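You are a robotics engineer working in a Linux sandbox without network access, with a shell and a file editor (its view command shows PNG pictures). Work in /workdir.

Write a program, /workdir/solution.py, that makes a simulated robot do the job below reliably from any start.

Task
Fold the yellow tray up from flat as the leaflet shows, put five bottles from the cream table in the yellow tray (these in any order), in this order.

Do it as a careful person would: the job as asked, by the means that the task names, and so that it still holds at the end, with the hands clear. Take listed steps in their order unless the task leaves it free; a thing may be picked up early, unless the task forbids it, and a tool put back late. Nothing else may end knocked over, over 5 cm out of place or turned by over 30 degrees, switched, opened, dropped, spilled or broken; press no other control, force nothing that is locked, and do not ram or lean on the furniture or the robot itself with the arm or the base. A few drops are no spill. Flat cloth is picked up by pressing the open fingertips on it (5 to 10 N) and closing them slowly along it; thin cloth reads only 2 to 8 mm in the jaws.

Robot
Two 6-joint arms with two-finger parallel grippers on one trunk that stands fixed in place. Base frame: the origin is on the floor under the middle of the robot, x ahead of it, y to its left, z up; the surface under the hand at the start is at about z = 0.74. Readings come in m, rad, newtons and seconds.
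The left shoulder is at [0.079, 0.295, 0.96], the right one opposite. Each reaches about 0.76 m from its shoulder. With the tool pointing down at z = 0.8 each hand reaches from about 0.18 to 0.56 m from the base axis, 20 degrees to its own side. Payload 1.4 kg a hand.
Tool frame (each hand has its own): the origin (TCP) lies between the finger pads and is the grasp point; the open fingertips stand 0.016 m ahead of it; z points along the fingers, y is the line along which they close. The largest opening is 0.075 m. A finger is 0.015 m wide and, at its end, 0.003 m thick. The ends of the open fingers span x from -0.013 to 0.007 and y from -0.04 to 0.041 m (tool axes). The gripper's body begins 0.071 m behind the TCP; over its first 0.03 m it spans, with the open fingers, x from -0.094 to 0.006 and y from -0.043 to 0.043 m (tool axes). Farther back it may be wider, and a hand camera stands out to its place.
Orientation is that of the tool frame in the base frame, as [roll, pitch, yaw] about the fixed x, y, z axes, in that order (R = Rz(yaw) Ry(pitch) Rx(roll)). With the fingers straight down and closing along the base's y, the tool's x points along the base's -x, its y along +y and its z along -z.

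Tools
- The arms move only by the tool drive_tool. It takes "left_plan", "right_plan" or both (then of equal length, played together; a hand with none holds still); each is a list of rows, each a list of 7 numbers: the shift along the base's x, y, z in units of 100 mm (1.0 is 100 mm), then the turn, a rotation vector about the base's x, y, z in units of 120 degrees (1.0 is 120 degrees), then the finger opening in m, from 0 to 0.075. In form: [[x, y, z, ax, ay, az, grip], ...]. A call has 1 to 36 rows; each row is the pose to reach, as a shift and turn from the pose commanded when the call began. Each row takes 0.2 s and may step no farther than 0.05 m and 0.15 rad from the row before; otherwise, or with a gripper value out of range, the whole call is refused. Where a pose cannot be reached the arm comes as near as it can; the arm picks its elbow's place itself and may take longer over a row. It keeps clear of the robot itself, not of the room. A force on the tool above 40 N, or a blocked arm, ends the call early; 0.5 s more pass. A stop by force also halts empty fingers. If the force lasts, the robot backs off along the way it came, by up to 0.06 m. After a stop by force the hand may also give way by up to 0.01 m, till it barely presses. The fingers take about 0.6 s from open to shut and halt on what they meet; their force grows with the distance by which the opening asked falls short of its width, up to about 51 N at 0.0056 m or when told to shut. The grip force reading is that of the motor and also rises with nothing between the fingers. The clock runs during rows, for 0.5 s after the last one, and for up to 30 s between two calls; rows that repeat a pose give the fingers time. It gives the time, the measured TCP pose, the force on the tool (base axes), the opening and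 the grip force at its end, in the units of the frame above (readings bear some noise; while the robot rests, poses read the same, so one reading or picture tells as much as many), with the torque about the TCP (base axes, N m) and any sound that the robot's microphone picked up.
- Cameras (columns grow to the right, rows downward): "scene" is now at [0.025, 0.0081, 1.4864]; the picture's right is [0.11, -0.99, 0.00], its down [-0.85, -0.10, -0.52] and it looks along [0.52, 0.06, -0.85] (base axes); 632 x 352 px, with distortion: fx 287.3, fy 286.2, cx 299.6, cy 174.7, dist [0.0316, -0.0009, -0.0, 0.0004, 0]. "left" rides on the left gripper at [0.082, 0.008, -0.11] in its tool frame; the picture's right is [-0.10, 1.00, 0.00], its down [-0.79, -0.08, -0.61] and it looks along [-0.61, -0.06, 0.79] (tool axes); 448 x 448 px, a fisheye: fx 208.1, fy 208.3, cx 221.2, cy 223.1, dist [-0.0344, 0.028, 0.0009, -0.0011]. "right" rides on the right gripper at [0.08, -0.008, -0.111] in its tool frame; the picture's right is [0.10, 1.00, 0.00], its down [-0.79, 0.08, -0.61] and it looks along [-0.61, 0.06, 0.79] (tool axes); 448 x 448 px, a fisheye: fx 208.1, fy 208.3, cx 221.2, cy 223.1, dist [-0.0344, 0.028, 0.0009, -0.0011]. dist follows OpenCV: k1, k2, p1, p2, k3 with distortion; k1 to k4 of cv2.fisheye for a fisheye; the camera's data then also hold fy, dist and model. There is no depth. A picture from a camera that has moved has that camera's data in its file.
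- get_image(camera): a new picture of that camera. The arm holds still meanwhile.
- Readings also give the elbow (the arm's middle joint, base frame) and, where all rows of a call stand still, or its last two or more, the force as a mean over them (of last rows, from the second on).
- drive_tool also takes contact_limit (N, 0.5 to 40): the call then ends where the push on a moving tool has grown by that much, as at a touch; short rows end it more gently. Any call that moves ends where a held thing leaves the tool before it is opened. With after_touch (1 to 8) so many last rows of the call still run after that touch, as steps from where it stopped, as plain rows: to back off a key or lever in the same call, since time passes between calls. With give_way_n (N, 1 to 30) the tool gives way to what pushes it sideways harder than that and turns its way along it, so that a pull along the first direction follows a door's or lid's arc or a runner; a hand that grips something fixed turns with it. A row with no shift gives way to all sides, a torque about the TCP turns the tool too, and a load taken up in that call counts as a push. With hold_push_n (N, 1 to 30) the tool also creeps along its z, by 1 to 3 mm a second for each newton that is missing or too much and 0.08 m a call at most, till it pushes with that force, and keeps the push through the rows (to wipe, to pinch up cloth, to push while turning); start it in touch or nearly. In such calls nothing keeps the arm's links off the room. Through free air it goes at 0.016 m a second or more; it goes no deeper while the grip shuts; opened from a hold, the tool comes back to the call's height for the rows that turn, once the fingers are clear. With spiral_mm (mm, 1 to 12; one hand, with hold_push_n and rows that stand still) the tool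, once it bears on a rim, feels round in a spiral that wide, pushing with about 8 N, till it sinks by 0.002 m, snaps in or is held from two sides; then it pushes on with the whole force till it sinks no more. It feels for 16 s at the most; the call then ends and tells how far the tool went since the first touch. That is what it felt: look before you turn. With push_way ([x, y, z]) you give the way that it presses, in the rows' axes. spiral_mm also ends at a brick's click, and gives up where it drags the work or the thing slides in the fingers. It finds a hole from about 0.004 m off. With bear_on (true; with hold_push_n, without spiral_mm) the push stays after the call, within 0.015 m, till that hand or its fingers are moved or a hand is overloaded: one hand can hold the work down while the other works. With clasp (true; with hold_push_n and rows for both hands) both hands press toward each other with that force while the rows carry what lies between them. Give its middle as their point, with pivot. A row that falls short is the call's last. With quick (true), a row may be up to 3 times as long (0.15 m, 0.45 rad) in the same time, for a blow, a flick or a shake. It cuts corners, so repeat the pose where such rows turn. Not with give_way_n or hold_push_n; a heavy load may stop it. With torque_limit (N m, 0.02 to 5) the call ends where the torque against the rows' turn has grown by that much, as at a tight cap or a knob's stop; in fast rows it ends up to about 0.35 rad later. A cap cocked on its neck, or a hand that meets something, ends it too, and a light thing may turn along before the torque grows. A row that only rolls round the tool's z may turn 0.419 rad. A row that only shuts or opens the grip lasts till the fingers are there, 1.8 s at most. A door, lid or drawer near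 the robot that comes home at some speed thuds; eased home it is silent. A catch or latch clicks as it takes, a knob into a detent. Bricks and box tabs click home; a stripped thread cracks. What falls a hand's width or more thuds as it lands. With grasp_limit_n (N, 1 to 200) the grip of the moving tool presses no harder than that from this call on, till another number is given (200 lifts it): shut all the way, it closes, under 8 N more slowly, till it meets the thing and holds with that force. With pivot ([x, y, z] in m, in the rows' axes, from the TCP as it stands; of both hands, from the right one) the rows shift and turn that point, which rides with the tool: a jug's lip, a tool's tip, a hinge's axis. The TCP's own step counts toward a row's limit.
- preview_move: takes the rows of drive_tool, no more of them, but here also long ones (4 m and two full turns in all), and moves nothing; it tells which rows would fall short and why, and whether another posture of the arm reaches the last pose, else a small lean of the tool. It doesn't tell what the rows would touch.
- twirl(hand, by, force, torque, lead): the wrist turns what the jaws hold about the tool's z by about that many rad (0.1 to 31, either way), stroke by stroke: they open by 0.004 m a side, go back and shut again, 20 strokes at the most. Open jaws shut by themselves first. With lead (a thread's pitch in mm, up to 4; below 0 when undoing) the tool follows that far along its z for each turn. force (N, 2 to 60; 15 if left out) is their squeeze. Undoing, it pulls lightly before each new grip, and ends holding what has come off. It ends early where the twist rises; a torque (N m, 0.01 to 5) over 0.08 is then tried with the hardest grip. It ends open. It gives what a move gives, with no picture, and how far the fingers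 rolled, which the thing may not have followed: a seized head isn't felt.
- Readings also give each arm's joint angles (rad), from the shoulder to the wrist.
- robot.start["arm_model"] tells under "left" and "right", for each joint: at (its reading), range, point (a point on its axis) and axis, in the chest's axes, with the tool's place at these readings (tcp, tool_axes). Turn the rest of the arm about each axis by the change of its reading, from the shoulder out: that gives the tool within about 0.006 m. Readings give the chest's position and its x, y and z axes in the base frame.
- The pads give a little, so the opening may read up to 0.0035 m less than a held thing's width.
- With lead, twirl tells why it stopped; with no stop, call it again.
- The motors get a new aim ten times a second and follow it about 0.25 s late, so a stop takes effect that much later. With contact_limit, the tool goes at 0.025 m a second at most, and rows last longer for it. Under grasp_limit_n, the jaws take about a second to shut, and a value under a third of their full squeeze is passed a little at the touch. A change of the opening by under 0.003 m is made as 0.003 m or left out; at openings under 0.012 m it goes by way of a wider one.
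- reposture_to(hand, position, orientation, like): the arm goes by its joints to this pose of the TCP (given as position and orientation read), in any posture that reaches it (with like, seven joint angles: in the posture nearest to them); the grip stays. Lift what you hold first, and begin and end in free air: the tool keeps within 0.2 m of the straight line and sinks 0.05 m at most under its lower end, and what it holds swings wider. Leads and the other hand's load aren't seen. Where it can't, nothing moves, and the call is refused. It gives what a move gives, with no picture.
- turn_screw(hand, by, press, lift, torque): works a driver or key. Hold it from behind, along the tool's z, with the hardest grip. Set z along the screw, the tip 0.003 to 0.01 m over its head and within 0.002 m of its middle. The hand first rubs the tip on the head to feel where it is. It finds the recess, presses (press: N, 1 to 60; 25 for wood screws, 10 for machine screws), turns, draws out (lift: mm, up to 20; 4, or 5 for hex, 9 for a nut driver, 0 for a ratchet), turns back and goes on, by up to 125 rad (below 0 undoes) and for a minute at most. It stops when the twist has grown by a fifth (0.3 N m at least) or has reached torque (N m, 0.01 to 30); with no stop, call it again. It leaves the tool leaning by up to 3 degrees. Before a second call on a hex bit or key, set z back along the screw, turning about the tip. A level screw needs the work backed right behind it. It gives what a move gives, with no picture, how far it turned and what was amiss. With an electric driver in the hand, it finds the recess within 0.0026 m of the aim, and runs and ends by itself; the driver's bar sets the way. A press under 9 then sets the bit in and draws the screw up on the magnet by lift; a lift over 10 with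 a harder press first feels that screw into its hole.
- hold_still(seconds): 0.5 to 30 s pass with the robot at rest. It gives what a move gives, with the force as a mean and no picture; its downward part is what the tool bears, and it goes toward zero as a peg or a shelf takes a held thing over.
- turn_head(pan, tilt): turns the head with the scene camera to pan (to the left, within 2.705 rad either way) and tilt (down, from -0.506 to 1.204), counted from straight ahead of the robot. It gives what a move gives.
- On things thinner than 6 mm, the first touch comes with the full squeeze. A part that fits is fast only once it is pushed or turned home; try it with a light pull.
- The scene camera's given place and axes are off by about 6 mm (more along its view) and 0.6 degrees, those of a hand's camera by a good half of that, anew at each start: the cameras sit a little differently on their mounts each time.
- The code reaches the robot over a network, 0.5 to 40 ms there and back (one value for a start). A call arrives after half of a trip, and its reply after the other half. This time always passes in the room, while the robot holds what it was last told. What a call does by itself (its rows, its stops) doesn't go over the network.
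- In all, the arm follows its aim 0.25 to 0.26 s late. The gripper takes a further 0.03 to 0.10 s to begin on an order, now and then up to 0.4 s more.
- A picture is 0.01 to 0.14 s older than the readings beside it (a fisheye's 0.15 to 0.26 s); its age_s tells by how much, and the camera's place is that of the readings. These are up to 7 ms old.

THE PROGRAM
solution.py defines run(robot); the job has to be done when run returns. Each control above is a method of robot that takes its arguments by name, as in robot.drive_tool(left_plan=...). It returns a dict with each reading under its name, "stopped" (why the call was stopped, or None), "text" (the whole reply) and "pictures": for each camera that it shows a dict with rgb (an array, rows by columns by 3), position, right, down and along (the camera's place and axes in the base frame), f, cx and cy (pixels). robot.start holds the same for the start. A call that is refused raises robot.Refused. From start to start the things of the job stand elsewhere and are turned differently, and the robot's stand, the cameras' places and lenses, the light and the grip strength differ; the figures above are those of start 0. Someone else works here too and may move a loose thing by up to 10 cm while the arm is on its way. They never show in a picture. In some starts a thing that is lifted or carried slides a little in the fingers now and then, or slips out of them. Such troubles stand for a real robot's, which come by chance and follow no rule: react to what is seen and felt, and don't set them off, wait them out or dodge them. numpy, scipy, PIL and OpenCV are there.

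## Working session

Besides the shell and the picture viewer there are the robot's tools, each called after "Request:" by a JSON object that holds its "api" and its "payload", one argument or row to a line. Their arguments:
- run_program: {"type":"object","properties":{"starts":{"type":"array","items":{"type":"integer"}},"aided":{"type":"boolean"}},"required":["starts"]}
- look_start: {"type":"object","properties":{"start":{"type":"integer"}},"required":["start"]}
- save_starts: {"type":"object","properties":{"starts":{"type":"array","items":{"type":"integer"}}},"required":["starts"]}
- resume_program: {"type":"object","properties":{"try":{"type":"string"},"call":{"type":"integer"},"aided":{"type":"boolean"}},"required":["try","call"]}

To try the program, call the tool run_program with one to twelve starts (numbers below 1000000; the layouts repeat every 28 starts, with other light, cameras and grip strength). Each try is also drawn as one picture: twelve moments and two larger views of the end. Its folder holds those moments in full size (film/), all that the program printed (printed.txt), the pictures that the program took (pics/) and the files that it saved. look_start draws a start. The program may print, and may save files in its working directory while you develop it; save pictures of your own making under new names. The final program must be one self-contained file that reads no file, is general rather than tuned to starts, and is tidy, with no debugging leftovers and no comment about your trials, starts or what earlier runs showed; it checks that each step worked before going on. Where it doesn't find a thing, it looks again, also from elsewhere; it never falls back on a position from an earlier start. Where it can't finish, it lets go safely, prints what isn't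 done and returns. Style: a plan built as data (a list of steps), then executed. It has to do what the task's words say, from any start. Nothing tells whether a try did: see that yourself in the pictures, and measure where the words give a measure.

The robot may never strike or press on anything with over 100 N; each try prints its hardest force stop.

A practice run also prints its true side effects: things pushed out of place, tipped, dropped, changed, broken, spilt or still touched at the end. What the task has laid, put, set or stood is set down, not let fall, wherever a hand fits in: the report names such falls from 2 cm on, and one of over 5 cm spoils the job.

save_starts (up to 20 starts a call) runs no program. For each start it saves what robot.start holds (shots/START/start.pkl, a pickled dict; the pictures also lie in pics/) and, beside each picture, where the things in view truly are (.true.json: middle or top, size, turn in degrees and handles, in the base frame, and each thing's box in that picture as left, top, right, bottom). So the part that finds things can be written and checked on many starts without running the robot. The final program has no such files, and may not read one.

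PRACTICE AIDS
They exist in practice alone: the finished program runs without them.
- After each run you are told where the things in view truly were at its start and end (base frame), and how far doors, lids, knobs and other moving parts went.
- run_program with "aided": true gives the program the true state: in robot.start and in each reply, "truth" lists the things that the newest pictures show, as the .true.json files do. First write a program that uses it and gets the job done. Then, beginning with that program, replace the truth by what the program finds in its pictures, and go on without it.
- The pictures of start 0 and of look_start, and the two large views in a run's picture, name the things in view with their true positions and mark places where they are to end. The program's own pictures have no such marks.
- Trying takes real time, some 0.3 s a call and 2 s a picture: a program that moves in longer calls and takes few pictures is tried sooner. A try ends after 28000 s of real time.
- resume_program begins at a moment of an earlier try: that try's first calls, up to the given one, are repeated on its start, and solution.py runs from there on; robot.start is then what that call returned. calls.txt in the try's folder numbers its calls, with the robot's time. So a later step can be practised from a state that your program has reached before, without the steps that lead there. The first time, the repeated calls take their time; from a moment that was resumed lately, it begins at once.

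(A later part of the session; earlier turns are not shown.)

```bash
cd /workdir; cat src/h_moves.py
```

```text
# ---------------------------------------------------------------- the hands' moves, in the tray frame
# Each script takes the creases' present angles and some settings, and gives its waypoints by phase.

def posed(tilt, lean, roll=0):
    """Tool axes: fingers down, tilted away from the robot, then leaning to the left."""
    return about(X, lean) @ aimed(0, tilt, roll)


def fingertip(R, toward, grip, corner=False):
    """The end of the pad of the finger that lies toward a direction, or that end's lower corner."""
    x = (.0073 if R[2, 0] < 0 else -.006) if corner else 0
    return A([x, math.copysign(grip / 2, R[:, 1] @ toward), TIP[2]])


def hinged(way, s, angle, **changes):
    """A waypoint given on a flat long wall, carried along as that wall is folded."""
    Q, hinge = about(-s * Y, angle), A([s * HALF_WIDTH, 0, CARD / 2])
    return way.but(p=hinge + Q @ (way.p - hinge), R=Q @ way.R, shape={**way.shape, ('wall', s): angle}, **changes)


def let_off(way, grip, back=.06, **changes):
    """Stop pressing, open, and draw back along the fingers."""
    way = way.but(force=NO_FORCE, rows=2)
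    return [way, way.but(grip=grip, rows=3), way.but(-way.R[:, 2] * back, grip=grip, **changes)]


def springback(angle):
    """Where a crease comes to rest after it was bent to an angle."""
    return .59 * (angle - 10)


def pin(shape, v, u, tilt, lean):
    """Hold the blank down with the closed fingertips."""
    R = posed(tilt, lean)
    spot = Way([v, u, CARD], R, 0, tool=fingertip(R, -UP, .0028, corner=True))
    return dict(near=[spot.but(UP * .05)], press=[spot.but(UP * .012), spot.but(rows=3), spot.but(force=-15 * UP, rows=3)])


def flick(shape, s, e, tilt, push=3):
    """Press a fingertip against the end of a flat ear and take it up by friction, so that it stays off the table."""
    out, R, ear = e * Y, posed(tilt, -8 * e), ('ear', s, e)
    root = A([s * .087, e * EAR_ROOT, 0])
    edge = Way(root + out * EAR, R, OPEN, -out * push, fingertip(R, out, OPEN, corner=True))
    arc = [edge.but(p=root + swing(out, angle) * EAR, force=-swing(out, angle) * push, shape={ear: angle})
           for angle in (.4, .8, 1.2, 1.6, 2.2, 3, 5, 9, 15, 22, 30, 38, 46)]
    beside, top = edge.but(out * .006, force=NO_FORCE), arc[-1].but(force=NO_FORCE, shape={ear: 20})
    return dict(near=[beside.but(UP * .05)], land=[beside],
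                lift=[edge.but(force=edge.force - UP, rows=4), edge.but(rows=3), *arc,
                      top.but((UP + out) * .005, rows=2), top.but(UP * .01 + out * .035)])


def stroke(shape, s, e, tilt, top):
    """Scoop up a raised ear, pinch it, and swing its wall up by it."""
    ear, out, steep, grip = ('ear', s, e), e * Y, 68, .05
    wall, first, root = shape['wall', s], min(shape[ear], steep), A([s * .092, e * EAR_ROOT, CARD / 2])
    height = hinged(Way(root + swing(out, first) * EAR, DOWN, 0), s, wall).p[2]
    begin = A([first, np.clip(height - .01, .004, .012), min(tilt, 10 + .33 * tilt)])

    def scoop(f):
        angle, depth, tilted = begin * (1 - f) + A([steep, .03, tilt]) * f
        R = posed(tilted - s * wall, e * (steep - 90))
        return Way(root + swing(out, angle) * EAR - swing(out, steep) * depth + swing(out, steep - 90) * CARD / 2,
                   R, grip, tool=fingertip(R, out, grip), shape={ear: angle})

    under, held = scoop(0), Way(root + swing(out, steep) * (EAR - .03), scoop(1).R, 0, shape={ear: steep})
    rest = hinged(held, s, max(springback(top), wall))
    return dict(near=[hinged(under.but(out * .014 + UP * .02), s, wall)],
                scoop=[hinged(way, s, wall) for way in [under.but(out * .008), *map(scoop, np.linspace(0, 1, 5))]],
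                pinch=[hinged(held, s, wall, rows=5), hinged(held, s, wall, rows=3)],
                swing=[hinged(held, s, angle, force=-3 * UP) for angle in np.linspace(wall, top, 6)[1:]],
                leave=[hinged(held, s, (top + springback(top)) / 2), rest,
                       *let_off(rest, .04, shape={**rest.shape, ear: springback(steep)})])


def clamp(shape, s, u, lean, roll, height=0., down=12):
    """Set one fingertip at the foot of a creased wall and close the other on it, which stands it upright."""
    R = posed(0, lean, roll)

    def inner(v, z, grip, force=0, **changes):
        return Way([s * v, u, CARD + z], R, grip, -UP * force, fingertip(R, -s * X, grip, corner=True), **changes)

    upright = {('wall', s): 90}
    return dict(near=[inner(.048, .075, OPEN)],
                straddle=[inner(.048, height + .008, OPEN), inner(.064, height + .003, .068, rows=2), inner(.064, height, .068, down, rows=3)],
                pinch=[inner(.066, height, 0, down, rows=14, shape=upright), inner(.066, height, 0, down, rows=3, shape=upright)])


def overfold(shape, s, e, lean, top, depth=.014):
    """Clamp a wall and its raised ear together and bend them far inward, so that the wall then stands by itself."""
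    phases = clamp(shape, s, e * .112, lean, 90 * e, .01, 3)
    flat = {('ear', s, e): 0}
    held = Way([s * (HALF_WIDTH + depth), e * .112, CARD / 2], about(s * Y, 90) @ posed(0, lean, 90 * e), 0, -4 * UP, shape=flat)
    return dict(phases, swing=[hinged(held, s, angle) for angle in np.linspace(90, top, 6)],
                leave=[*(hinged(held, s, angle) for angle in np.linspace(top, 86, 4)[1:]), *let_off(hinged(held, s, 86), .03)])


def fold_ear(shape, s, e, lean, roll):
    """Sweep an ear round with the back of one finger, then pinch it against its wall."""
    R, inward, ear, z, radius = posed(0, -e * lean, roll), -s * X, ('ear', s, e), .03, .044
    root = A([s * (HALF_WIDTH + .035 / math.tan(math.radians(shape['wall', s]))), e * EAR_ROOT, z])
    outline = A([(x, np.sign(R[:, 1] @ inward) * y, -back) for back in (0, .017)
                 for x in (.0073, -.006 - .93 * back) for y in (0, .0014 + .25 * back)]) @ R.T

    def behind(angle, gap=0, after=None):
        grip, ahead = np.interp(angle, [0, 60], [.03, OPEN]), swing(e * Y, angle + 90, inward)
        return Way(root + swing(e * Y, angle, inward) * radius - ahead * ((outline @ ahead).max() + CARD / 2 + gap),
                   R, grip, tool=fingertip(R, inward, grip), shape={ear: angle if after is None else after})

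    first = min(shape[ear], 100)
    start = behind(first, .012)
    pinch = Way([s * (HALF_WIDTH - .0025), e * (EAR_ROOT - radius + .004), z], R, .012, rows=5, shape={ear: 170})
    return dict(near=[start.but(UP * .055)],
                sweep=[start, *map(behind, np.linspace(first, 140, 12))], pinch=[pinch, pinch.but(rows=3)],
                leave=[behind(120).but(rows=4), behind(98).but(UP * .01), behind(98, after=91).but(UP * .06)])


def raise_flap(shape, e, tilt):
    """Slip a finger under an end flap while the other hand lifts the tray, and bend the flap up."""
    out, R, steep, outer = e * Y, posed(tilt, -30 * e), 60, ('outer', e)
    root = A([-.03, e * HALF_LENGTH, CARD / 2])

    def under(angle, depth, inward=0., lift=0.):
        return Way(root + swing(out, angle) * FLAP + swing(out, angle - 90) * CARD / 2 - swing(out, max(steep, angle)) * depth,
                   R, OPEN, swing(out, angle + 90) * lift - out * inward, fingertip(R, out, OPEN, corner=True), 2, {outer: angle})

    low = under(11.5, .014)
    return dict(near=[low.but(out * .025 + UP * .05, shape={})], wait=[low.but(out * .025, shape={})],
                slip=[low.but(rows=3), under(11.5, .014, 2.5).but(rows=4), under(15, .014, 2.5, 1), under(22, .014, 2.5, 1)],
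                bend=[under(25, .015, 2, 2), under(35, .018, 1, 2), under(45, .02, .5, 2),
                      *(under(angle, .022, 0, 2) for angle in (55, 65, 75, 85, 90))],
                leave=[under(75, .022, 0, 1.3), under(60, .022, 0, .6), under(45, .022),
                       under(42, .01).but(out * .015), under(50, -.02).but(out * .02, shape={outer: 42})])


def roll_end(shape, e, tilt):
    """Push a raised flap upright with the back of one finger and wrap it over the ears, the other finger outside."""
    out, ridge = e * Y, A([0, e * EAR_ROOT, .051])
    first, top, inner = (shape[name, e] for name in ('outer', 'top', 'inner'))

    def finger(p, lean, grip, bends):
        R = posed(tilt, -e * lean)
        return Way(p, R, grip, tool=fingertip(R, -out, grip), rows=2, shape=end_shape(e, *bends))

    def upright(angle):
        lean, heading = np.interp(angle, [45, 90], [30, 15]), angle + top + inner
        edge = A([0, e * HALF_LENGTH, CARD / 2]) + swing(out, angle) * OUTER + swing(out, angle + top) * TOP + swing(out, heading) * INNER
        return finger(edge + swing(out, heading - 90) * CARD - swing(out, max(104 - lean, heading)) * .016,
                      lean, np.interp(angle, [45, 90], [.01, .055]), (angle, top, inner))

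    def over(angle):
        p = ridge + swing(UP, angle, -out) * .035 + swing(out, angle) * .0052
        return finger(p, np.interp(angle, [0, 90], [15, 0]), min(.06, .1145 + np.interp(angle, [120, 135, 152], [.018, .012, 0]) - p @ out),
                      (90, min(.8 * angle, 98), angle - min(.8 * angle, 98)))

    start = upright(first)
    return dict(near=[start.but(out * .02 + UP * .03)], behind=[start.but(out * .012)],
                push=[*map(upright, np.linspace(first, 90, 5)), *map(over, np.linspace(min(top + inner, 100) + 10, 152, 14))])


def latch(shape, e, tilt):
    """Squeeze a rolled end together low down, ease the grip so that its tabs sink into their slots, and press its ridge."""
    low = Way([0, e * .1095, .015], posed(tilt, 0), 0, rows=3, shape=end_shape(e, 90, 78, 101))
    wide, ridge = low.but(-e * Y * .011, grip=.034), low.but(p=[0, e * .1075, .052], rows=2)
    return dict(near=[wide.but(UP * .062, grip=.06)], straddle=[wide, wide.but(rows=1)], squeeze=[low.but(rows=5), low],
                ease=[low.but(grip=.0088, rows=1), low.but(grip=.0088)],
                above=[*let_off(low.but(grip=.012), .03, .055), ridge.but(UP * .015, rows=4), ridge.but(UP * .004, rows=3)],
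                press=[ridge, ridge.but(force=-20 * UP, rows=5), ridge.but(force=-20 * UP)],
                leave=[ridge.but(rows=3), ridge.but(UP * .05, grip=.03)])


def carry(shape, bottle, goal, azimuth, tilt, heading):
    """Take a bottle between the jaws, lift it, and stand it at the goal (its foot's place, and the lift needed to get there)."""
    tool, height, foot, rise, shut = A([-.004, 0, 0]), .046 if bottle.standing else .04, A(goal[:3]), goal[3], .03
    grasp = Way(bottle.foot + bottle.axis * height + UP * (0 if bottle.standing else .003), aimed(azimuth, tilt), .068, tool=tool)
    righted = np.eye(3) if bottle.standing else about(np.cross(bottle.axis, UP), 90)
    down = Way(foot + UP * height, about(UP, heading - azimuth) @ righted @ grasp.R, shut, tool=tool)
    up, over = grasp.but(p=[*grasp.p[:2], height + rise], grip=shut), down.but(UP * rise)
    between = [up.but(p=up.p + (over.p - up.p) * f, R=turn(rotvec(over.R @ up.R.T) * f) @ up.R) for f in (.25, .5, .75)]

    def release(way):
        return [way.but(rows=2), way.but(grip=.052, rows=3), way.but(UP * .035, grip=.052), way.but(UP * .08, grip=.052)]

    return dict(near=[grasp.but(p=[*grasp.p[:2], .115])], down=[grasp.but(UP * .03), grasp],
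                shut=[grasp.but(grip=shut, rows=7)], carry=[up, *between, over],
                lower=[down.but(UP * .012), down.but(rows=3), down.but(force=-2 * UP, rows=2)],
                leave=release(down), back=[up, grasp.but(UP * .012, grip=shut), *release(grasp.but(grip=shut))])


# ---------------------------------------------------------------- choosing among ways to do a move

ENOUGH = .008           # more room than this is no gain


def about_at(ideal, values, price):
    """Values for a setting, each with a cost in metres of room that it would be worth giving up to avoid it."""
    return {value: abs(value - ideal) * price for value in values}


class Choice:
    """A script for one hand with all combinations of its settings; those given as dicts list values and their costs."""

    def __init__(self, side, script, shape, avoid=(), **settings):
        self.side, self.script = side, script
        tables = [values.items() if isinstance(values, dict) else [(values, 0)] for values in settings.values()]
        combinations = list(itertools.product(*tables))
        self.settings = [dict(zip(settings, (value for value, _ in row))) for row in combinations]
        self.costs = A([sum(cost for _, cost in row) for row in combinations])
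        ways = [sum(script(shape, **setting).values(), []) for setting in self.settings]
        self.p, self.R, self.grip = (A([[getattr(way, name) for way in row] for row in ways]) for name in ('tcp', 'R', 'grip'))
        hand, groups = hand_spheres(self.p, self.R, self.grip), {}
        gaps = (hand[..., 2] - BULK[:HAND])[..., BACK[:HAND] > .02].min(-1)
        for i, k in np.ndindex(gaps.shape):
            groups.setdefault(tuple(ways[i][k].shape.items()), []).append((i, k))
        first = 0 if avoid else FINGERS
        counted = (np.arange(first, HAND) >= FINGERS)[:, None] | A([name in avoid for name in NAMES])
        for bends, members in groups.items():
            members = tuple(zip(*members))
            distances = Tray(np.zeros(3), 0, {**shape, **dict(bends)}).distances(hand[members][:, first:])
            gaps[members] = np.minimum(gaps[members], (distances - BULK[first:HAND, None])[:, counted].min(-1))
        self.own = gaps.min(1)


class Work:
    """A chosen way to do a move: its margin to everything fixed, its merit, and the spheres that the arm sweeps."""

    def __init__(self, choice, index, margin, merit, spheres):
        self.side, self.script, self.setting = choice.side, choice.script, choice.settings[index]
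        self.margin, self.merit, self.spheres = margin, merit, spheres

    def phases(self, tray, **changes):
        return self.script(tray.angles, **{**self.setting, **changes})


HAND_AT = {1: 'left', -1: 'right'}
CREASED, STANDING = 37, 70          # a wall's angle from which it can be clamped, and can take its ears
TURNED_IN, LIFTED = 78, 25          # the angles from which an ear and an end flap are ready for rolling
UPRIGHT = {('wall', -1): 89, ('wall', 1): 82}


def ways_to_pin(shape, s, e):
    return Choice(HAND_AT[-e], pin, shape, [name for name in HINGES if name[0] in ('wall', 'ear')],
                  v=about_at(s * .04, s * A([0, .02, .04]), .02), u=about_at(-e * .05, -e * A([0, .05, .095, .14]), .005),
                  tilt=about_at(10, (0, 10, 25, 40), 4e-5), lean=about_at(e * 10, e * A([0, 10, 25]), 2e-5))


def ways_to_flick(shape, s, e):
    return Choice(HAND_AT[e], flick, shape, s=s, e=e, tilt=about_at(8, (-12, -5, 0, 8, 15, 22, 30), 1e-4))


def ways_to_stroke(shape, s, e):
    tops = [top for top in range(30, 91, 5) if top > shape['wall', s] + 25]
    return Choice(HAND_AT[e], stroke, shape, s=s, e=e, top=about_at(90, tops, 1e-4),
                  tilt=about_at(10, range(-30, 16, 5) if s > 0 else range(-15, 56, 5), 1e-5))


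def ways_to_clamp(shape, e):
    """The hand at end e holds the near wall."""
    return Choice(HAND_AT[e], clamp, shape, [('ear', -1, e)], s=-1, u=about_at(e * .068, e * A([.068, .052]), .05),
                  lean={-e * 10: .004, -e * 20: 0, -e * 30: .001, -e * 40: .002}, roll={-90 * e: 0, 90 * e: .002})


def ways_to_overfold(shape, e):
    """The near ear gives way if the hand brushes it."""
    return Choice(HAND_AT[e], overfold, {**shape, ('ear', -1, e): 0}, s=1, e=e,
                  lean=about_at(0, range(-30, 21, 10), 1e-4), top=about_at(146, (140, 143, 146), 7e-4))


def ways_to_fold_ear(shape, s, e):
    return Choice(HAND_AT[e], fold_ear, shape, s=s, e=e, lean=about_at(15, (5, 15, 25), 1e-4), roll={90 * s * e: 0, -90 * s * e: .001})


def ways_at_flap(script, shape, e):
    return Choice(HAND_AT[e], script, shape, e=e, tilt=about_at(10, (0, 10, 20, 30), 1e-4))


def ways_to_carry(side, tray, shoulder, bottle, goals, headings):
    """A lying bottle is taken aslant, so that the hand is aslant the other way when the bottle stands."""
    own = bottle.seen_from(tray)
    bearing, axis = (math.degrees(math.atan2(v[1], v[0])) for v in (own.foot - tray.local(shoulder), own.axis))
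    azimuths = about_at(bearing, bearing + np.arange(-90, 91, 18), 1e-5) if own.standing else {axis: 0, axis - math.copysign(180, axis): 0}
    tilts = about_at(10, (0, 15, 30, 42), 4e-5) if own.standing else dict.fromkeys((-42, -35, 38, 46), 0)
    return Choice(side, carry, tray.angles, HINGES, bottle=own, goal=goals, azimuth=azimuths, tilt=tilts, heading=about_at(0, headings, 1e-5))


def work_ahead(shape, stage):
    """The moves of a stage ('wall', or an end), each with the shape that the tray will have by then."""
    if stage == 'wall':
        shape = {**shape, ('wall', -1): 89}
        return [ways_to_overfold({**shape, ('wall', 1): 42}, 1), ways_to_flick(shape, 1, 1),
                *(ways_to_stroke({**shape, ('wall', 1): wall, ('ear', 1, 1): ear}, 1, 1) for wall, ear in ((0, 16), (24, 36)))]
    shape = {**shape, **UPRIGHT}
    eared = {**shape, ('ear', 1, stage): 90, ('ear', -1, stage): 90}
    choices = [ways_to_fold_ear(shape, s, stage) for s in (1, -1) if shape['ear', s, stage] <= TURNED_IN]
    if shape['outer', stage] + shape['top', stage] <= LIFTED:
        choices.append(ways_at_flap(raise_flap, eared, stage))
    return choices + [ways_at_flap(roll_end, {**eared, **end_shape(stage, 42, 0, 0)}, stage)]
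```

```bash
cd /workdir; cat src/i_job.py src/k_plan.py
```

```text
# ---------------------------------------------------------------- looking and getting about

TABLE = .74
HOME = {side: Way([.29, y, 1.01], aimed(0, 25), OPEN) for side, y in zip(SIDES, (.26, -.26))}


class Hands:
    """What is known of the tray and the room, and moves made with that knowledge."""

    def __init__(self, robot):
        self.rig = Rig(robot)
        self.arms = self.rig.arms
        self.rng = np.random.default_rng(1)
        self.tray, self.room, self.surveyed = Tray([.45, .1, TABLE], 0), None, False
        self.unsure = set()         # creases that were bent since they were last seen
        self.locked = set()         # creases that a latched end holds
        self.loaded = []            # the bottles in the tray, in its frame

    def bottles(self):
        return self.room.bottles + [Bottle(self.tray.at(bottle.foot)) for bottle in self.loaded]

    def free(self, side, spheres):
        """The least gap between an arm, in each of some postures, and everything else."""
        gaps = [self.room.gaps(spheres), spheres[..., 2] - TABLE - BULK - (0 if self.surveyed else HEIGHT),
                self.tray.distances(spheres).min(-1) - BULK]
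        gaps += [bottle.distance(spheres) - BULK for bottle in self.bottles()]
        return np.minimum(np.min(gaps, (0, -1)), apart(spheres, self.arms[OTHER[side]].spheres()) - .02)

    def travel(self, side, way):
        """Take a hand through free air to a waypoint in the base frame, round whatever is in the way."""
        arm = self.arms[side]
        chain = arm.chain
        if not arm.in_step:
            self.rig.get_in_step(side)
        end, room = chain.ik(way.tcp - arm.error, way.R)
        if room < -.05:
            raise Trouble(f'the {side} hand cannot reach that far')

        def raised(q, shift):
            p, R = chain.fk(q)[:2]
            return np.clip(chain.ik(p + shift, R)[0], chain.range[:, 0] + .06, chain.range[:, 1] - .06)

        def route(vias):
            knots = A([arm.goal, *vias, end])
            along = np.r_[0, np.cumsum(np.linalg.norm(np.diff(knots, axis=0) * [1.3, 1.3, 1.3, 1, 1, .7], axis=1) + 1e-6)]
            count = math.ceil(along[-1] / .1) + 2
            share = np.arange(1, count + 1) / count
            eased = (share - .1 * np.sin(2 * np.pi * share)) * along[-1]
            path = np.stack([np.interp(eased, along, joint) for joint in knots.T], 1)
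            grips = arm.grip + (way.grip - arm.grip) * np.clip(2 * share - .5, 0, 1)
            gaps = self.free(side, chain.spheres(np.r_[[arm.goal], path], np.r_[arm.grip, grips]))
            wanted = np.minimum(.02, np.minimum(gaps[0] + .03 * eased, gaps[-1] + .03 * (along[-1] - eased)))
            return (gaps[1:] - wanted).min() - .001 * along[-1], path, grips

        middle, home = (arm.goal + end) / 2, chain.ik(HOME[side].tcp, HOME[side].R)[0]
        plans = [[]] + [[raised(arm.goal, UP * a), raised(middle, UP * b), raised(end, UP * c)] for a, b, c in (
            (0, .05, 0), (.04, .08, .04), (.08, .12, .08), (.13, .16, .13))] + [[raised(arm.goal, UP * .06), home, raised(end, UP * .06)]]
        plans += [[raised(q, self.rng.normal(0, .04, 3) + UP * .07) for q in (arm.goal, middle, end)] for _ in range(40)]
        routes = []
        for vias in plans:
            routes.append(route(vias))
            if routes[-1][0] > -.005:
                break
        _, path, grips = max(routes, key=lambda r: r[0])
        if max(r[0] for r in routes) < -.02:
            raise Trouble(f'no free way for the {side} hand')
        self.rig.drive(side, path, grips, np.zeros((len(path), 6)), np.zeros((len(path), 3)))

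    def go_home(self, sides=SIDES):
        for side in sides:
            arm = self.arms[side]
            if np.linalg.norm(arm.aim().p - HOME[side].p) > .02 or arm.grip < OPEN:
                self.travel(side, HOME[side])

    def go(self, side, ways, step=.012, **options):
        """Follow waypoints given in the tray frame."""
        bends = {hinge: angle for way in ways for hinge, angle in way.shape.items() if hinge not in self.locked}
        self.unsure.update(bends)
        self.rig.move(side, [way.but(-self.arms[side].error) for way in self.tray.place(ways)], step, **options)
        self.tray.angles.update(bends)

    def push(self, side, ways, limit):
        """Follow waypoints one by one against a load, each time adding the force that was felt at the last."""
        load = NO_FORCE
        for way in ways:
            self.go(side, [way.but(force=load)], .006)
            load = self.arms[side].felt(way.tool) @ self.tray.T
            if np.linalg.norm(load) > limit:
                raise Trouble(f'the {side} hand met too much resistance')

    def where(self, side, tool=TIP):
        return self.tray.local(self.arms[side].point(tool) + self.arms[side].error)

    def picture(self, name):
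        """A picture for seeing the tray in, with the bottles masked."""
        camera = self.rig.picture(name)
        for bottle in self.bottles():
            camera.hide(bottle.foot + np.outer([.015, .035, .058], bottle.axis), np.full(3, .023))
        return camera

    def fit(self, cameras, hinges=()):
        """Fit the tray and some of its creases to the pictures, and tell whether they agree."""
        tray, hinges = self.tray.folded({}), [hinge for hinge in HINGES if hinge in hinges]
        if hinges:
            track(tray, cameras, hinges)
            tray = tray.folded(self.tray.angles)
        for hinge in hinges:
            if hinge[0] not in ('top', 'inner'):
                guess(tray, cameras, hinge)
        expected, agreed = track(tray, cameras, hinges).sum(0)
        if agreed < max(20, expected / 2):
            return False
        self.tray = tray
        self.unsure -= set(hinges)
        return True

    def look(self, side, hinges=(), tool=TIP):
        """Learn from a hand's camera where the hand truly is beside the tray, and with the scene camera how some creases stand."""
        arm, camera = self.arms[side], self.picture(side)
        if not self.fit([camera, self.picture('scene')] if hinges else [camera], hinges):
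            raise Trouble(f'the {side} camera does not show the tray as expected')
        place, axes = arm.mounted()
        arm.error = camera.p + camera.R @ axes.T @ (tool - place) - arm.point(tool)

    def land(self, side, way):
        """Bring a fingertip down onto the table by sight."""
        arm, height = self.arms[side], 1
        self.go(side, [way.but(UP * .008)], .02)
        for _ in range(6):
            self.look(side, tool=way.tool)
            miss, last, height = way.p - self.where(side, way.tool), height, arm.point(way.tool)[2]
            if miss[2] > -.0003 or (miss[2] > -.002 and last - height < .0007):
                return
            astray = np.hypot(*miss[:2]) > .003 and miss[2] < -.004
            miss[2] = miss[2] + .004 if astray else max(miss[2] - .001, -.005)
            self.rig.move(side, [arm.aim(way.tool).but(self.tray.T @ miss, rows=2)], .004)

    def viewpoints(self, side, count):
        """Unlike postures from which a hand's camera sees much of the blank."""
        arm, rng, n = self.arms[side], self.rng, 1500
        tips = self.tray.centre + rng.uniform([-.25, -.25, .095], [.04, .25, .13], (n, 3))
        bearing = np.degrees(np.arctan2(*(tips - arm.chain.points[0]).T[1::-1]))
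        R = A([aimed(b + rng.uniform(-50, 50), rng.uniform(0, 35), rng.uniform(-90, 90)) for b in bearing])
        q, room = arm.chain.ik(tips - R @ TIP, R)
        q, R, tips = (column[room > .15] for column in (q, R, tips))
        place, axes = arm.mounted()
        corners = np.concatenate(self.tray.outlines())
        rays = unit((corners - (tips + R @ (place - TIP))[:, None]) @ R @ axes)
        seen = ((rays[..., 2] > .62) & (rays[..., 1] < .05)).sum(1) * (self.free(side, arm.chain.spheres(q, OPEN)) > .012)
        q, chosen = q[seen >= min(.6 * seen.max(), np.sort(seen)[-30:][0]) + 1e-9], [arm.goal]
        for _ in range(count):
            chosen.append(q[np.argmax(np.linalg.norm((q[:, None] - chosen) * [2, 2, 2, 1, 1, .6], axis=2).min(1))])
        p, R = arm.chain.fk(sorted(chosen[1:], key=lambda q: q[5]))[:2]
        return [Way(tcp + axes @ TIP, axes, OPEN) for tcp, axes in zip(p, R)]

    def calibrate(self):
        blank, views = self.tray, {}
        for side, arm in self.arms.items():
            self.rig.picture(side)
            for way in self.viewpoints(side, 6):
                with contextlib.suppress(Trouble):
                    self.travel(side, way)
                camera, seen = self.rig.picture(side), self.tray.folded({})
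                (expected, agreed), = track(seen, [camera], radii=(30, 22, 16, 12, 8, 6, 4, 3, 3, 3))
                if agreed > max(40, .7 * expected):
                    views.setdefault(arm, []).append((camera, seen))
                    self.tray = calibrate(views, blank)
            if len(views.get(arm, ())) < 4:
                raise Trouble(f'the {side} camera did not make out the blank')
            self.travel(side, HOME[side])
        for arm in views:
            arm.doubt = A([.003] * 3 + [.012] * 3)

    def margins(self, choice, tray, others=(), shortlist=200, firm=(), loose=None):
        """For each setting, the least room to the arm's limits, the room, the other arm's spheres and the bottles."""
        chain = self.arms[choice.side].chain
        q, room = chain.ik(tray.at(choice.p), tray.T @ choice.R)
        bound = np.minimum(room.min(1) / 10, choice.own)
        listed = np.argsort(choice.costs - np.minimum(bound, ENOUGH))[:shortlist]
        spheres = chain.spheres(q[listed], choice.grip[listed])
        gaps = [self.room.gaps(spheres).min(-1), self.room.bottle_gaps(spheres, BULK, firm, loose)]
        margins = np.full(len(bound), -1.)
        margins[listed] = np.minimum(bound[listed], np.min(gaps + [apart(spheres, other) + .005 for other in others], (0, 2)))
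        return np.minimum(margins, ENOUGH)

    def best(self, choice, tray, margins):
        index, chain = np.argmax(margins - choice.costs), self.arms[choice.side].chain
        q = chain.ik(tray.at(choice.p[index]), tray.T @ choice.R[index])[0]
        return Work(choice, index, margins[index], margins[index] - choice.costs[index], chain.spheres(q, choice.grip[index]))

    def choose(self, choice, others=(), **options):
        return self.best(choice, self.tray, self.margins(choice, self.tray, others, **options))

    def leeway(self, tray, firm):
        """How far the tray keeps from the room and the bottles, and its floor from the table's edge."""
        floor, rim = tray.at(np.c_[PANELS['floor'][3], np.zeros(4)]), tray.rim()
        return min(self.room.gaps(rim, .004).min(), floor[:, 0].min() - self.room.near - .005, self.room.bottle_gaps(rim, .01, firm) - .002)

    def placing(self, tray, hold, choices, firm=()):
        """Where a hand with this hold should slide the tray for the work ahead: stations on the way, hold and works."""
        room, start, merit, best = self.room, self.leeway(tray, firm), -1, ([tray], None, [])
        places = [Tray([x, y, TABLE], yaw, tray.angles) for x in np.arange(max(room.near + .08, .34), .58, .02)
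                  for y in np.arange(room.right + .2, min(room.left - .2, .3), .035) for yaw in range(-42, 43, 12)]
        efforts = [.01 * np.linalg.norm(place.centre - tray.centre) + 2e-5 * abs(place.yaw - tray.yaw) + .001 for place in places]
        holding = self.margins(hold, tray, firm=firm)
        least = sum((choice.costs + np.maximum(ENOUGH - choice.own, 0)).min() for choice in choices)
        for cost, place in sorted([(0, tray), *zip(efforts, places)], key=lambda pair: pair[0]):
            if holding.max() - least - cost <= merit + .0015:
                break
            margin, works = min(holding.max(), self.leeway(place, firm) + .002), []
            for choice in choices:
                if margin - cost <= merit:
                    break
                works.append(self.best(choice, place, self.margins(choice, place, shortlist=6, firm=firm)))
                margin, cost = min(margin, works[-1].margin), cost + works[-1].margin - works[-1].merit
            if margin - cost > merit:
                stations = [Tray(tray.centre + (place.centre - tray.centre) * f, tray.yaw + (place.yaw - tray.yaw) * f, tray.angles)
                            for f in np.linspace(0, 1, 6)]
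                margins = np.min([holding, *(self.margins(hold, station, firm=firm) for station in stations[1::2])], 0)
                grip = self.best(hold, tray, np.minimum(margins, margin))
                if grip.merit - cost > merit and min(self.leeway(station, firm) for station in stations) >= min(start, 0) - .002:
                    merit, best = grip.merit - cost, (stations, grip, works)
        return best


# ---------------------------------------------------------------- the plan

WALLS, ENDS = {1: 'far', -1: 'near'}, {1: 'left', -1: 'right'}
PLAN = [
    ('survey the table', Job.survey, ()),
    ('crease the near wall', Job.crease_near_wall, ()),
    ('crease the far wall', Job.crease_far_wall, ()),
    ('stand the far wall up', Job.stand_far_wall, ()),
    *((f'turn in the {WALLS[s]} {ENDS[e]} ear', Job.turn_ear_in, (s, e)) for e in (1, -1) for s in (1, -1)),
    *((f'lift the {ENDS[e]} flap', Job.lift_flap, (e,)) for e in (-1, 1)),
    *((f'roll the {ENDS[e]} end in and latch it', Job.close_end, (e,)) for e in (1, -1)),
    *((f'put bottle {count} in the tray', Job.load, (count,)) for count in range(1, BOTTLES + 1)),
    ('take the hands clear and check the result', Job.check, ()),
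]
TRIES = 4           # of each step


def run(robot):
    """Go through the plan. After a mishap, take stock and go through it again; steps that are done are passed over."""
    job, mishaps = Job(robot), [0] * len(PLAN)
    while max(mishaps) < TRIES:
        index = 0
        try:
            if job.surveyed:
                job.recover()
            for index, (_, step, arguments) in enumerate(PLAN):
                step(job, *arguments)
            return
        except (Trouble, robot.Refused) as trouble:
            print(f'{PLAN[index][0]}: {trouble}')
            mishaps[index] += 1
    with contextlib.suppress(Trouble, robot.Refused):
        job.let_go()
    print('Not done:', '; '.join(name for name, *_ in PLAN[index:]))
```

```bash
cd /workdir; cat src/j_steps.py
```

```text
# ---------------------------------------------------------------- the steps of the job

BOTTLES = 5
SPOTS = [(-.027, .064), (-.027, -.064), (0, 0), (.027, .064), (.027, -.064)]      # for the bottles; the near ones are filled first


def swept(works=(), trays=()):
    """The low spheres (x, y, z, radius) of some works and of the tray at some places, where no bottle may stand."""
    spheres = [np.c_[work.spheres.reshape(-1, 3), np.tile(BULK, len(work.spheres))] for work in works]
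    for tray in trays:
        spheres += [np.insert(tray.rim(), 3, .008, 1), np.insert(tray.at(np.outer([-.05, 0, .05], Y)), 3, .06, 1)]
    spheres = np.concatenate(spheres)
    return spheres[spheres[:, 2] - spheres[:, 3] < TABLE + HEIGHT + .012]


def clearance(bottle, zone):
    return (bottle.distance(zone[:, :3]) - zone[:, 3]).min(initial=1)


class Job(Hands):
    """The work on the tray and the bottles. Each step looks at what it has done, and raises Trouble if that fell short."""

    def __init__(self, robot):
        super().__init__(robot)
        self.hold, self.stage = None, None      # the work by which a hand holds the tray, and for what stage
        self.zone = np.zeros((0, 4))            # what the folding is expected to sweep
        self.heard = 0                          # the clicks that are accounted for

    # ---- taking stock

    def survey(self):
        """Find the blank, learn the arms' errors from views of it, and map the table."""
        if self.surveyed:
            return
        self.tray = self.find_blank()
        self.go_home()
        before = self.tray = self.find_blank()
        self.calibrate()
        after = self.find_blank()
        if np.linalg.norm(after.centre - before.centre) > .006 or abs(after.yaw - before.yaw) > 2:
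            raise Trouble('the blank was moved')
        cameras, centre = [self.rig.picture(name) for name in ('scene', *SIDES)], self.tray.centre
        if not self.fit(cameras):
            raise Trouble('the cameras disagree about the blank')
        for camera in cameras:
            camera.p = camera.p + centre - self.tray.centre
        self.tray.centre = centre
        self.rig.scene = cameras[0].p, cameras[0].R
        self.room.find_edges(cameras, self.tray)
        self.room.find_bottles(cameras, self.tray)
        self.room.find_leaflet(cameras[0], self.tray)
        self.surveyed = True

    def find_blank(self):
        camera, blank = self.rig.picture('scene'), self.tray.folded({})
        locate(blank, camera, range(-88, 90, 4))
        track(blank, [camera])
        self.room = Room(blank)
        return blank

    def inspect(self):
        """With both hands out of the way, find the tray, its shape and the bottles anew."""
        self.let_go()
        cameras = [self.rig.picture(name) for name in ('scene', *SIDES)]
        places = [(camera.p, camera.R) for camera in cameras]
        if not self.fit(cameras, self.unsure):
            for camera, place in zip(cameras, places):
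                camera.p, camera.R = place
            locate(self.tray, cameras[0], self.tray.yaw + np.arange(-60, 61, 4))
            if not self.fit(cameras, self.unsure):
                raise Trouble('the tray was not made out')
        self.count_bottles(cameras)

    def recover(self):
        """After a mishap, no crease is taken for granted that was ever bent."""
        self.unsure |= {hinge for hinge, angle in self.tray.angles.items() if angle} - self.locked
        self.inspect()

    def count_bottles(self, cameras):
        """Tell the bottles that stand in the tray from the others; those put there earlier may be hidden by now."""
        self.room.find_bottles(cameras, self.tray)
        found = [(bottle, bottle.seen_from(self.tray)) for bottle in self.room.bottles]
        inside = {bottle: own for bottle, own in found if len(self.locked) == len(HINGES) and own.standing and (abs(own.foot[:2]) < [HALF_WIDTH, HALF_LENGTH]).all()}
        hidden = [bottle for bottle in self.loaded if all(own.distance(bottle.middle) > .01 for _, own in found)]
        self.room.bottles = [bottle for bottle, _ in found if bottle not in inside]
        self.loaded = [*inside.values(), *hidden[:max(BOTTLES - len(found), 0)]]

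    def search(self):
        """Look for bottles from above the tray too."""
        self.inspect()
        cameras = [self.rig.picture(name) for name in ('scene', *SIDES)]
        for side, arm in self.arms.items():
            bearing = math.degrees(math.atan2(*(self.tray.centre - arm.chain.points[0])[1::-1]))
            self.travel(side, Way(self.tray.centre + swing(X, bearing, Y) * -.02 + UP * .13, aimed(bearing, 5), OPEN))
            cameras.append(self.rig.picture(side))
            self.go_home()
        self.fit(cameras)
        self.count_bottles(cameras)

    def let_go(self):
        """Open both hands, draw them back along their fingers and take them home."""
        for side in sorted(SIDES, key=lambda side: bool(self.hold) and side == self.hold.side):
            arm = self.arms[side]
            if not arm.in_step:
                self.rig.get_in_step(side)
            if self.free(side, arm.spheres()[None])[0] < .01 and arm.point()[2] < TABLE + .075:
                here = Way(arm.point(), arm.pose()[1], arm.grip)
                self.rig.move(side, let_off(here, min(max(arm.width + .02, .03), OPEN)), .015, grasp_limit_n=200)
        if self.hold and self.hold.script is clamp and not self.locked:
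            self.tray.angles['wall', -1] = springback(100)
        self.hold = self.stage = None
        self.go_home()

    # ---- preparing a move

    def begin(self, choice):
        """Choose how to do a move, go to its start and look from there."""
        other = [self.arms[OTHER[choice.side]].spheres()]
        work = self.choose(choice, other, firm=self.room.bottles)
        if work.margin < -.004 or any(clearance(bottle, swept([work])) < -.002 for bottle in self.room.bottles):
            zone = swept([self.choose(choice, other)], [self.tray])
            self.inspect()
            self.make_room(zone)
            raise Trouble(f'the {work.side} hand had no room to {work.script.__name__.replace("_", " ")}')
        self.approach(work)
        return work

    def approach(self, work):
        self.travel(work.side, self.tray.place(work.phases(self.tray)['near'])[0])
        self.look(work.side)

    def play(self, work, *phases, step=.012, **options):
        ways = work.phases(self.tray)
        self.go(work.side, sum((ways[phase] for phase in phases), []), step, **options)

    def steady(self, stage):
        """Have the hand that does not work in this stage hold the near wall, with the tray where the other can work."""
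        if self.stage == stage:
            return
        e = 1 if stage == -1 else -1
        stations, grip, ahead = None, None, work_ahead(self.tray.angles, stage)
        if self.hold and self.hold.side == HAND_AT[e]:
            hold = Choice(self.hold.side, clamp, self.tray.angles, **self.hold.setting)
            stations, grip, _ = self.placing(self.tray, hold, ahead, self.room.bottles)
        if grip and grip.margin > .002:
            self.slide(grip, stations)
        else:
            if self.hold:
                self.inspect()
            hold = ways_to_clamp(self.tray.angles, e)
            if self.choose(hold).margin < .003:
                self.fetch(ways_to_clamp(self.tray.angles, -e), [hold, *ahead])
                self.inspect()
            self.fetch(hold, ahead)
        self.stage = stage

    def fetch(self, hold, ahead):
        """Take hold of the near wall and slide the tray to where the work ahead can be done."""
        def plan(firm):
            stations, grip, works = self.placing(self.tray, hold, ahead, firm)
            if grip is None or grip.margin < -.004:
                raise Trouble('no place was found to work on the tray')
            return (grip, stations), swept([grip, *works], stations)

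        grip, stations = self.cleared(plan)
        self.take_hold(grip)
        self.slide(grip, stations)

    def slide(self, grip, stations):
        arm, here = self.arms[grip.side], stations[0]
        if stations[-1].yaw == here.yaw and (stations[-1].centre == here.centre).all():
            return
        held = arm.aim().but(p=here.local(arm.aim().p), R=here.T.T @ arm.aim().R, force=NO_FORCE)
        ways = [station.place([held.but(UP * .003)])[0] for station in stations]
        self.rig.move(grip.side, [ways[0].but(rows=2), *ways[1:], ways[-1].but(-UP * .003, rows=2),
                                  ways[-1].but(-UP * .003, force=-10 * UP, rows=3)], .012, .06)
        self.tray = stations[-1].folded(self.tray.angles)
        self.go_home([OTHER[grip.side]])
        if not self.fit([self.picture('scene'), self.picture(OTHER[grip.side])]):
            raise Trouble('the tray did not follow the hand')

    def take_hold(self, work):
        self.approach(work)
        self.play(work, 'near', 'straddle')
        self.play(work, 'pinch', grasp_limit_n=200)
        if not .001 < self.arms[work.side].width < .005:
            raise Trouble('the near wall is not between the fingers')
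        self.hold = work

    # ---- folding

    def crease_near_wall(self):
        """Pin the blank where it lies with one hand and crease the near wall with the other."""
        shape = self.tray.angles
        if shape['wall', -1] >= CREASED:
            return

        def plan(firm):
            plans = []
            for e in (1, -1):
                raised = {**shape, ('ear', -1, e): max(shape['ear', -1, e], 20)}
                works = [self.choose(choice, firm=firm) for choice in (ways_to_flick(shape, -1, e), ways_to_stroke(raised, -1, e))]
                other = np.r_[works[0].spheres[::4], works[1].spheres[::2]]
                works.append(self.choose(ways_to_pin({**shape, ('wall', -1): 80}, -1, e), other, firm=firm))
                plans.append((min(work.merit for work in works) + .003 * (shape['ear', -1, e] > 11), e, works))
            _, e, works = max(plans, key=lambda plan: plan[0])
            return (e, works[2]), swept(works, [self.tray])

        if not len(self.zone):
            self.forecast()
        e, work = self.cleared(plan)
        self.approach(work)
        self.play(work, 'near', 'press')
        self.hold = work
        self.crease(-1, e)
        self.inspect()

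    def crease_far_wall(self):
        if self.tray.angles['wall', 1] < CREASED:
            self.steady('wall')
            self.crease(1, 1)

    def crease(self, s, e):
        """Raise an ear off the table and swing its wall up by it, until the wall stays up far enough to be clamped."""
        wall, ear = ('wall', s), ('ear', s, e)
        for _ in range(7):
            shape = self.tray.angles
            if shape[wall] >= CREASED:
                return
            if shape[ear] < 11 and shape[wall] < 14:
                work = self.begin(ways_to_flick(shape, s, e))
                self.land(work.side, work.phases(self.tray)['land'][0])
                self.play(work, 'lift', step=.02)
            else:
                work = self.begin(ways_to_stroke(shape, s, e))
                phases = work.phases(self.tray)
                self.go(work.side, phases['near'] + phases['scoop'] + phases['pinch'], .008, grasp_limit_n=200)
                if not .001 < self.arms[work.side].width < .006:
                    raise Trouble('the ear is not between the fingers')
                self.go(work.side, phases['swing'])
                self.rig.wait(20 if 55 < work.setting['top'] < 85 else 2)
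                self.go(work.side, phases['leave'])
            self.look(work.side, [wall, ear])
        raise Trouble('the wall does not stay up')

    def stand_far_wall(self):
        if self.tray.angles['wall', 1] >= STANDING or self.tray.angles['ear', 1, 1] > TURNED_IN:
            return
        self.steady('wall')
        work = self.begin(ways_to_overfold(self.tray.angles, 1))
        self.play(work, 'near', 'straddle')
        self.play(work, 'pinch')
        if not .001 < self.arms[work.side].width < .009:
            raise Trouble('the far wall is not between the fingers')
        phases = work.phases(self.tray, depth=np.clip(self.where(work.side)[2], .009, .03))
        self.go(work.side, phases['swing'])
        self.rig.wait(20)
        self.go(work.side, phases['leave'])
        self.look(work.side, [('wall', 1), ('ear', 1, 1)])
        if self.tray.angles['wall', 1] < STANDING:
            raise Trouble('the far wall does not stand')

    def turn_ear_in(self, s, e):
        ear = 'ear', s, e
        if self.tray.angles[ear] > TURNED_IN:
            return
        self.steady(e)
        work = self.begin(ways_to_fold_ear(self.tray.angles, s, e))
        phases = work.phases(self.tray)
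        self.go(work.side, phases['near'] + phases['sweep'])
        self.go(work.side, phases['pinch'] + phases['leave'])
        self.look(work.side, [ear])
        if self.tray.angles[ear] <= TURNED_IN:
            raise Trouble('the ear sprang back')

    def lift_flap(self, e):
        if self.tray.angles['outer', e] + self.tray.angles['top', e] > LIFTED:
            return
        self.steady(e)
        work = self.begin(ways_at_flap(raise_flap, self.tray.angles, e))
        self.play(work, 'near', 'wait')
        held = self.arms[self.hold.side].aim()
        eased = held.but(force=NO_FORCE)
        self.rig.move(self.hold.side, [eased.but(rows=2), eased.but(UP * .028, rows=4)])
        self.play(work, 'slip')
        self.rig.move(self.hold.side, [eased.but(rows=4), held.but(rows=3)])
        self.play(work, 'bend', 'leave')
        self.look(work.side, [('outer', e)])
        if self.tray.angles['outer', e] <= LIFTED:
            raise Trouble('the end flap stayed down')

    def close_end(self, e):
        """Roll the flap over the ears and click its tabs into the floor."""
        if ('inner', e) in self.locked:
            return
        self.steady(e)
        for _ in range(3):
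            shape = self.tray.angles
            if shape['outer', e] < 80 or shape['top', e] + shape['inner', e] < 150:
                work = self.begin(ways_at_flap(roll_end, shape, e))
                phases = work.phases(self.tray)
                self.go(work.side, phases['near'] + phases['behind'])
                self.push(work.side, phases['push'], 16)
                work.script = latch
            else:
                work = self.begin(ways_at_flap(latch, shape, e))
            self.press_home(work)
            if self.rig.clicks > self.heard:
                self.heard = self.rig.clicks
                self.locked |= {hinge for hinge in HINGES if hinge[0] == 'wall' or hinge[-1] == e}
                self.tray.angles.update(dict.fromkeys(self.locked, 90))
                self.unsure -= self.locked
                return
            self.look(work.side, end_shape(e, 0, 0, 0))
        raise Trouble('the tabs did not click home')

    def press_home(self, work):
        """The squeeze also tells just where the ridge is."""
        side, arm, phases = work.side, self.arms[work.side], work.phases(self.tray)
        self.go(side, phases['straddle'])
        for _ in range(3):
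            self.go(side, phases['squeeze'], grasp_limit_n=200)
            width, shift = arm.width, self.where(side)[1] - phases['squeeze'][0].p[1]
            self.go(side, phases['ease'])
            if self.rig.clicks > self.heard:
                break
        if not .006 < width < .012:
            raise Trouble('the end does not close flat')
        self.tray.centre = self.tray.at(Y * shift)
        self.go(side, phases['above'])
        miss = (phases['above'][-1].p - self.where(side)) * Y
        self.go(side, [way.but(miss) for way in phases['press']])
        self.go(side, phases['leave'])

    # ---- bottles

    def forecast(self):
        """Reckon what the later stages will sweep, so that a bottle is seldom set aside twice."""
        tray, zones = self.tray.folded({('wall', -1): 45}), []
        for stage, e in (('wall', -1), (1, -1), (-1, 1)):
            hold, ahead = ways_to_clamp(tray.angles, e), work_ahead(tray.angles, stage)
            if self.margins(hold, tray).max() < .003:
                hold, ahead = ways_to_clamp(tray.angles, -e), [hold, *ahead]
            stations, grip, works = self.placing(tray, hold, ahead)
            zones.append(swept([grip, *works] if grip else [], stations))
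            tray = stations[-1].folded(UPRIGHT if stage == 'wall' else {('ear', s, stage): 90 for s in (1, -1)})
        self.zone = np.concatenate(zones)

    def cleared(self, plan):
        """Make a plan and clear the zone that it sweeps; where a bottle cannot be moved, plan anew round it."""
        firm = []
        while True:
            result, zone = plan(firm)
            stuck = self.make_room(zone, firm)
            if not stuck:
                return result
            firm += stuck

    def make_room(self, zone, firm=()):
        """Set aside the bottles that stand in a zone, and give those for which no way was found."""
        for _ in range(BOTTLES + 1):
            blocking = [bottle for bottle in self.room.bottles if bottle not in firm and clearance(bottle, zone) < .006]
            plan = self.plan_carry(blocking, lambda bottle: self.parking(bottle, zone), (-45, 0, 45))
            if not plan:
                break
            self.move_bottle(*plan)
        return blocking

    def parking(self, bottle, zone):
        """A few good places for a bottle outside a zone, with their costs."""
        room = self.room
        feet = Map([room.near + .035, room.right + .04], [.68, room.left - .07], TABLE, .02).points.reshape(-1, 3)
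        middles, others = feet + UP * HEIGHT / 2, [other for other in room.bottles if other is not bottle]
        around = np.min([room.gaps(middles, .06), self.tray.distances(middles).min(-1) - .055,
                         *(other.distance(middles) - .045 for other in others)], 0)
        reach = np.min([length((feet - arm.chain.points[0])[:, :2]) for arm in self.arms.values()], 0)
        feet, reach = (column[(around > 0) & (reach < .6)] for column in (feet, reach))
        now, later = (A([clearance(Bottle(foot), spheres) for foot in feet]) for spheres in (zone, self.zone))
        costs = (.5 * np.maximum(.018 - now, 0) + 1. * (now < .008) + .08 * np.maximum(.025 - later, 0)
                 + .01 * length(feet - bottle.foot) + .015 * abs(reach - .42))
        places = {}
        while len(places) < 4 and len(costs) and costs.min() < 1:
            foot = feet[np.argmin(costs)]
            places[tuple(self.tray.local(foot))] = costs.min()
            costs[length(feet - foot) < .05] = 1
        return places

    def plan_carry(self, bottles, places, headings):
        """A good way to take one of some bottles to one of its places (tray frame, with costs), and that bottle."""
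        reaches = [(length((bottle.foot - arm.chain.points[0])[:2]), side, bottle) for bottle in bottles for side, arm in self.arms.items()]
        plans = []
        for reach, side, bottle in sorted(reaches, key=lambda row: row[0]):
            others, goals = [other for other in self.bottles() if other is not bottle], {}
            for place, cost in places(bottle).items():
                line = np.linspace(bottle.middle, self.tray.at(place) + UP * .03, 30)
                rise = (.095 if any(other.distance(line).min() < RADIUS + .006 for other in others)
                        else .068 if self.tray.distances(line).min() < .04 else .025)
                goals[(*place, rise)] = cost + .02 * rise
            if not goals or reach > .68:
                continue
            idle, home = self.arms[OTHER[side]].chain, HOME[OTHER[side]]
            choice = ways_to_carry(side, self.tray, self.arms[side].chain.points[0], bottle, goals, headings)
            plans.append((self.choose(choice, [idle.spheres(idle.ik(home.tcp, home.R)[0], OPEN)], firm=others, loose=()), bottle))
            if plans[-1][0].merit > min(ENOUGH - .003 - choice.costs.min(), .003) and plans[-1][0].margin > .004:
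                break
        return max((plan for plan in plans if plan[0].margin > -.004), key=lambda plan: plan[0].merit, default=None)

    def move_bottle(self, work, bottle):
        side, arm, goal, rise = work.side, self.arms[work.side], A(work.setting['goal'][:3]), work.setting['goal'][3]
        self.go_home([OTHER[side]])
        arm.error = np.zeros(3)
        self.travel(side, self.tray.place(work.phases(self.tray)['near'])[0])
        if refine(bottle, [self.rig.picture(side)], self.tray, (.016, .004)) < .45:
            raise Trouble('the bottle is no longer there')
        ways = work.phases(self.tray, bottle=bottle.seen_from(self.tray))
        self.go(side, ways['near'] + ways['down'])
        self.go(side, ways['shut'], grasp_limit_n=25)
        if not .032 < arm.width < .041:
            raise Trouble('the bottle is not between the fingers')
        inside, below = goal[2] > CARD / 2, min(self.where(side, ways['shut'][0].tool)[2] - ways['shut'][0].p[2], 0)
        try:
            self.go(side, ways['carry'], .02, carrying=True)
            bottle.foot, bottle.axis = self.tray.at(goal) + UP * rise, UP
            if inside:
                self.look(side)
            self.go(side, [way.but(UP * below) for way in ways['lower']], .01, carrying=True)
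        except Trouble:
            if arm.width > .03:
                self.rig.get_in_step(side)
                here = Way(self.where(side), self.tray.T.T @ arm.pose()[1], arm.grip)
                self.go(side, [here.but(p=[*here.p[:2], ways['back'][0].p[2] - TIP[2]]), *ways['back']])
            raise
        self.go(side, [way.but(UP * below) for way in ways['leave']], grasp_limit_n=200)
        bottle.foot = self.tray.at(goal)
        if inside:
            self.room.bottles.remove(bottle)
            self.loaded.append(Bottle(goal))

    def load(self, count):
        """Have this many bottles stand in the tray. One that cannot be put there in one go is first set down elsewhere."""
        if self.hold:
            self.inspect()
        self.zone = self.zone[:0]
        for _ in range(4):
            if not self.room.bottles and len(self.loaded) < count:
                self.search()
            if len(self.loaded) >= count:
                return
            spots = {(v, u, CARD): .003 * np.sign(v) for v, u in SPOTS if all(bottle.distance(A([v, u, .03])) > RADIUS for bottle in self.loaded)}
            spots = {spot: cost - min(spots.values()) for spot, cost in spots.items()}
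            plan = (self.plan_carry(self.room.bottles, lambda bottle: spots, (-20, 0, 20))
                    or self.plan_carry(self.room.bottles, lambda bottle: self.parking(bottle, A([[*bottle.middle, .04]])), (-45, 0, 45)))
            if not plan:
                break
            self.move_bottle(*plan)
        raise Trouble('no way was found to move a bottle' if self.room.bottles else 'no more bottles were found')

    def check(self):
        self.inspect()
        if len(self.loaded) < BOTTLES:
            raise Trouble('a bottle is not in its place')
```

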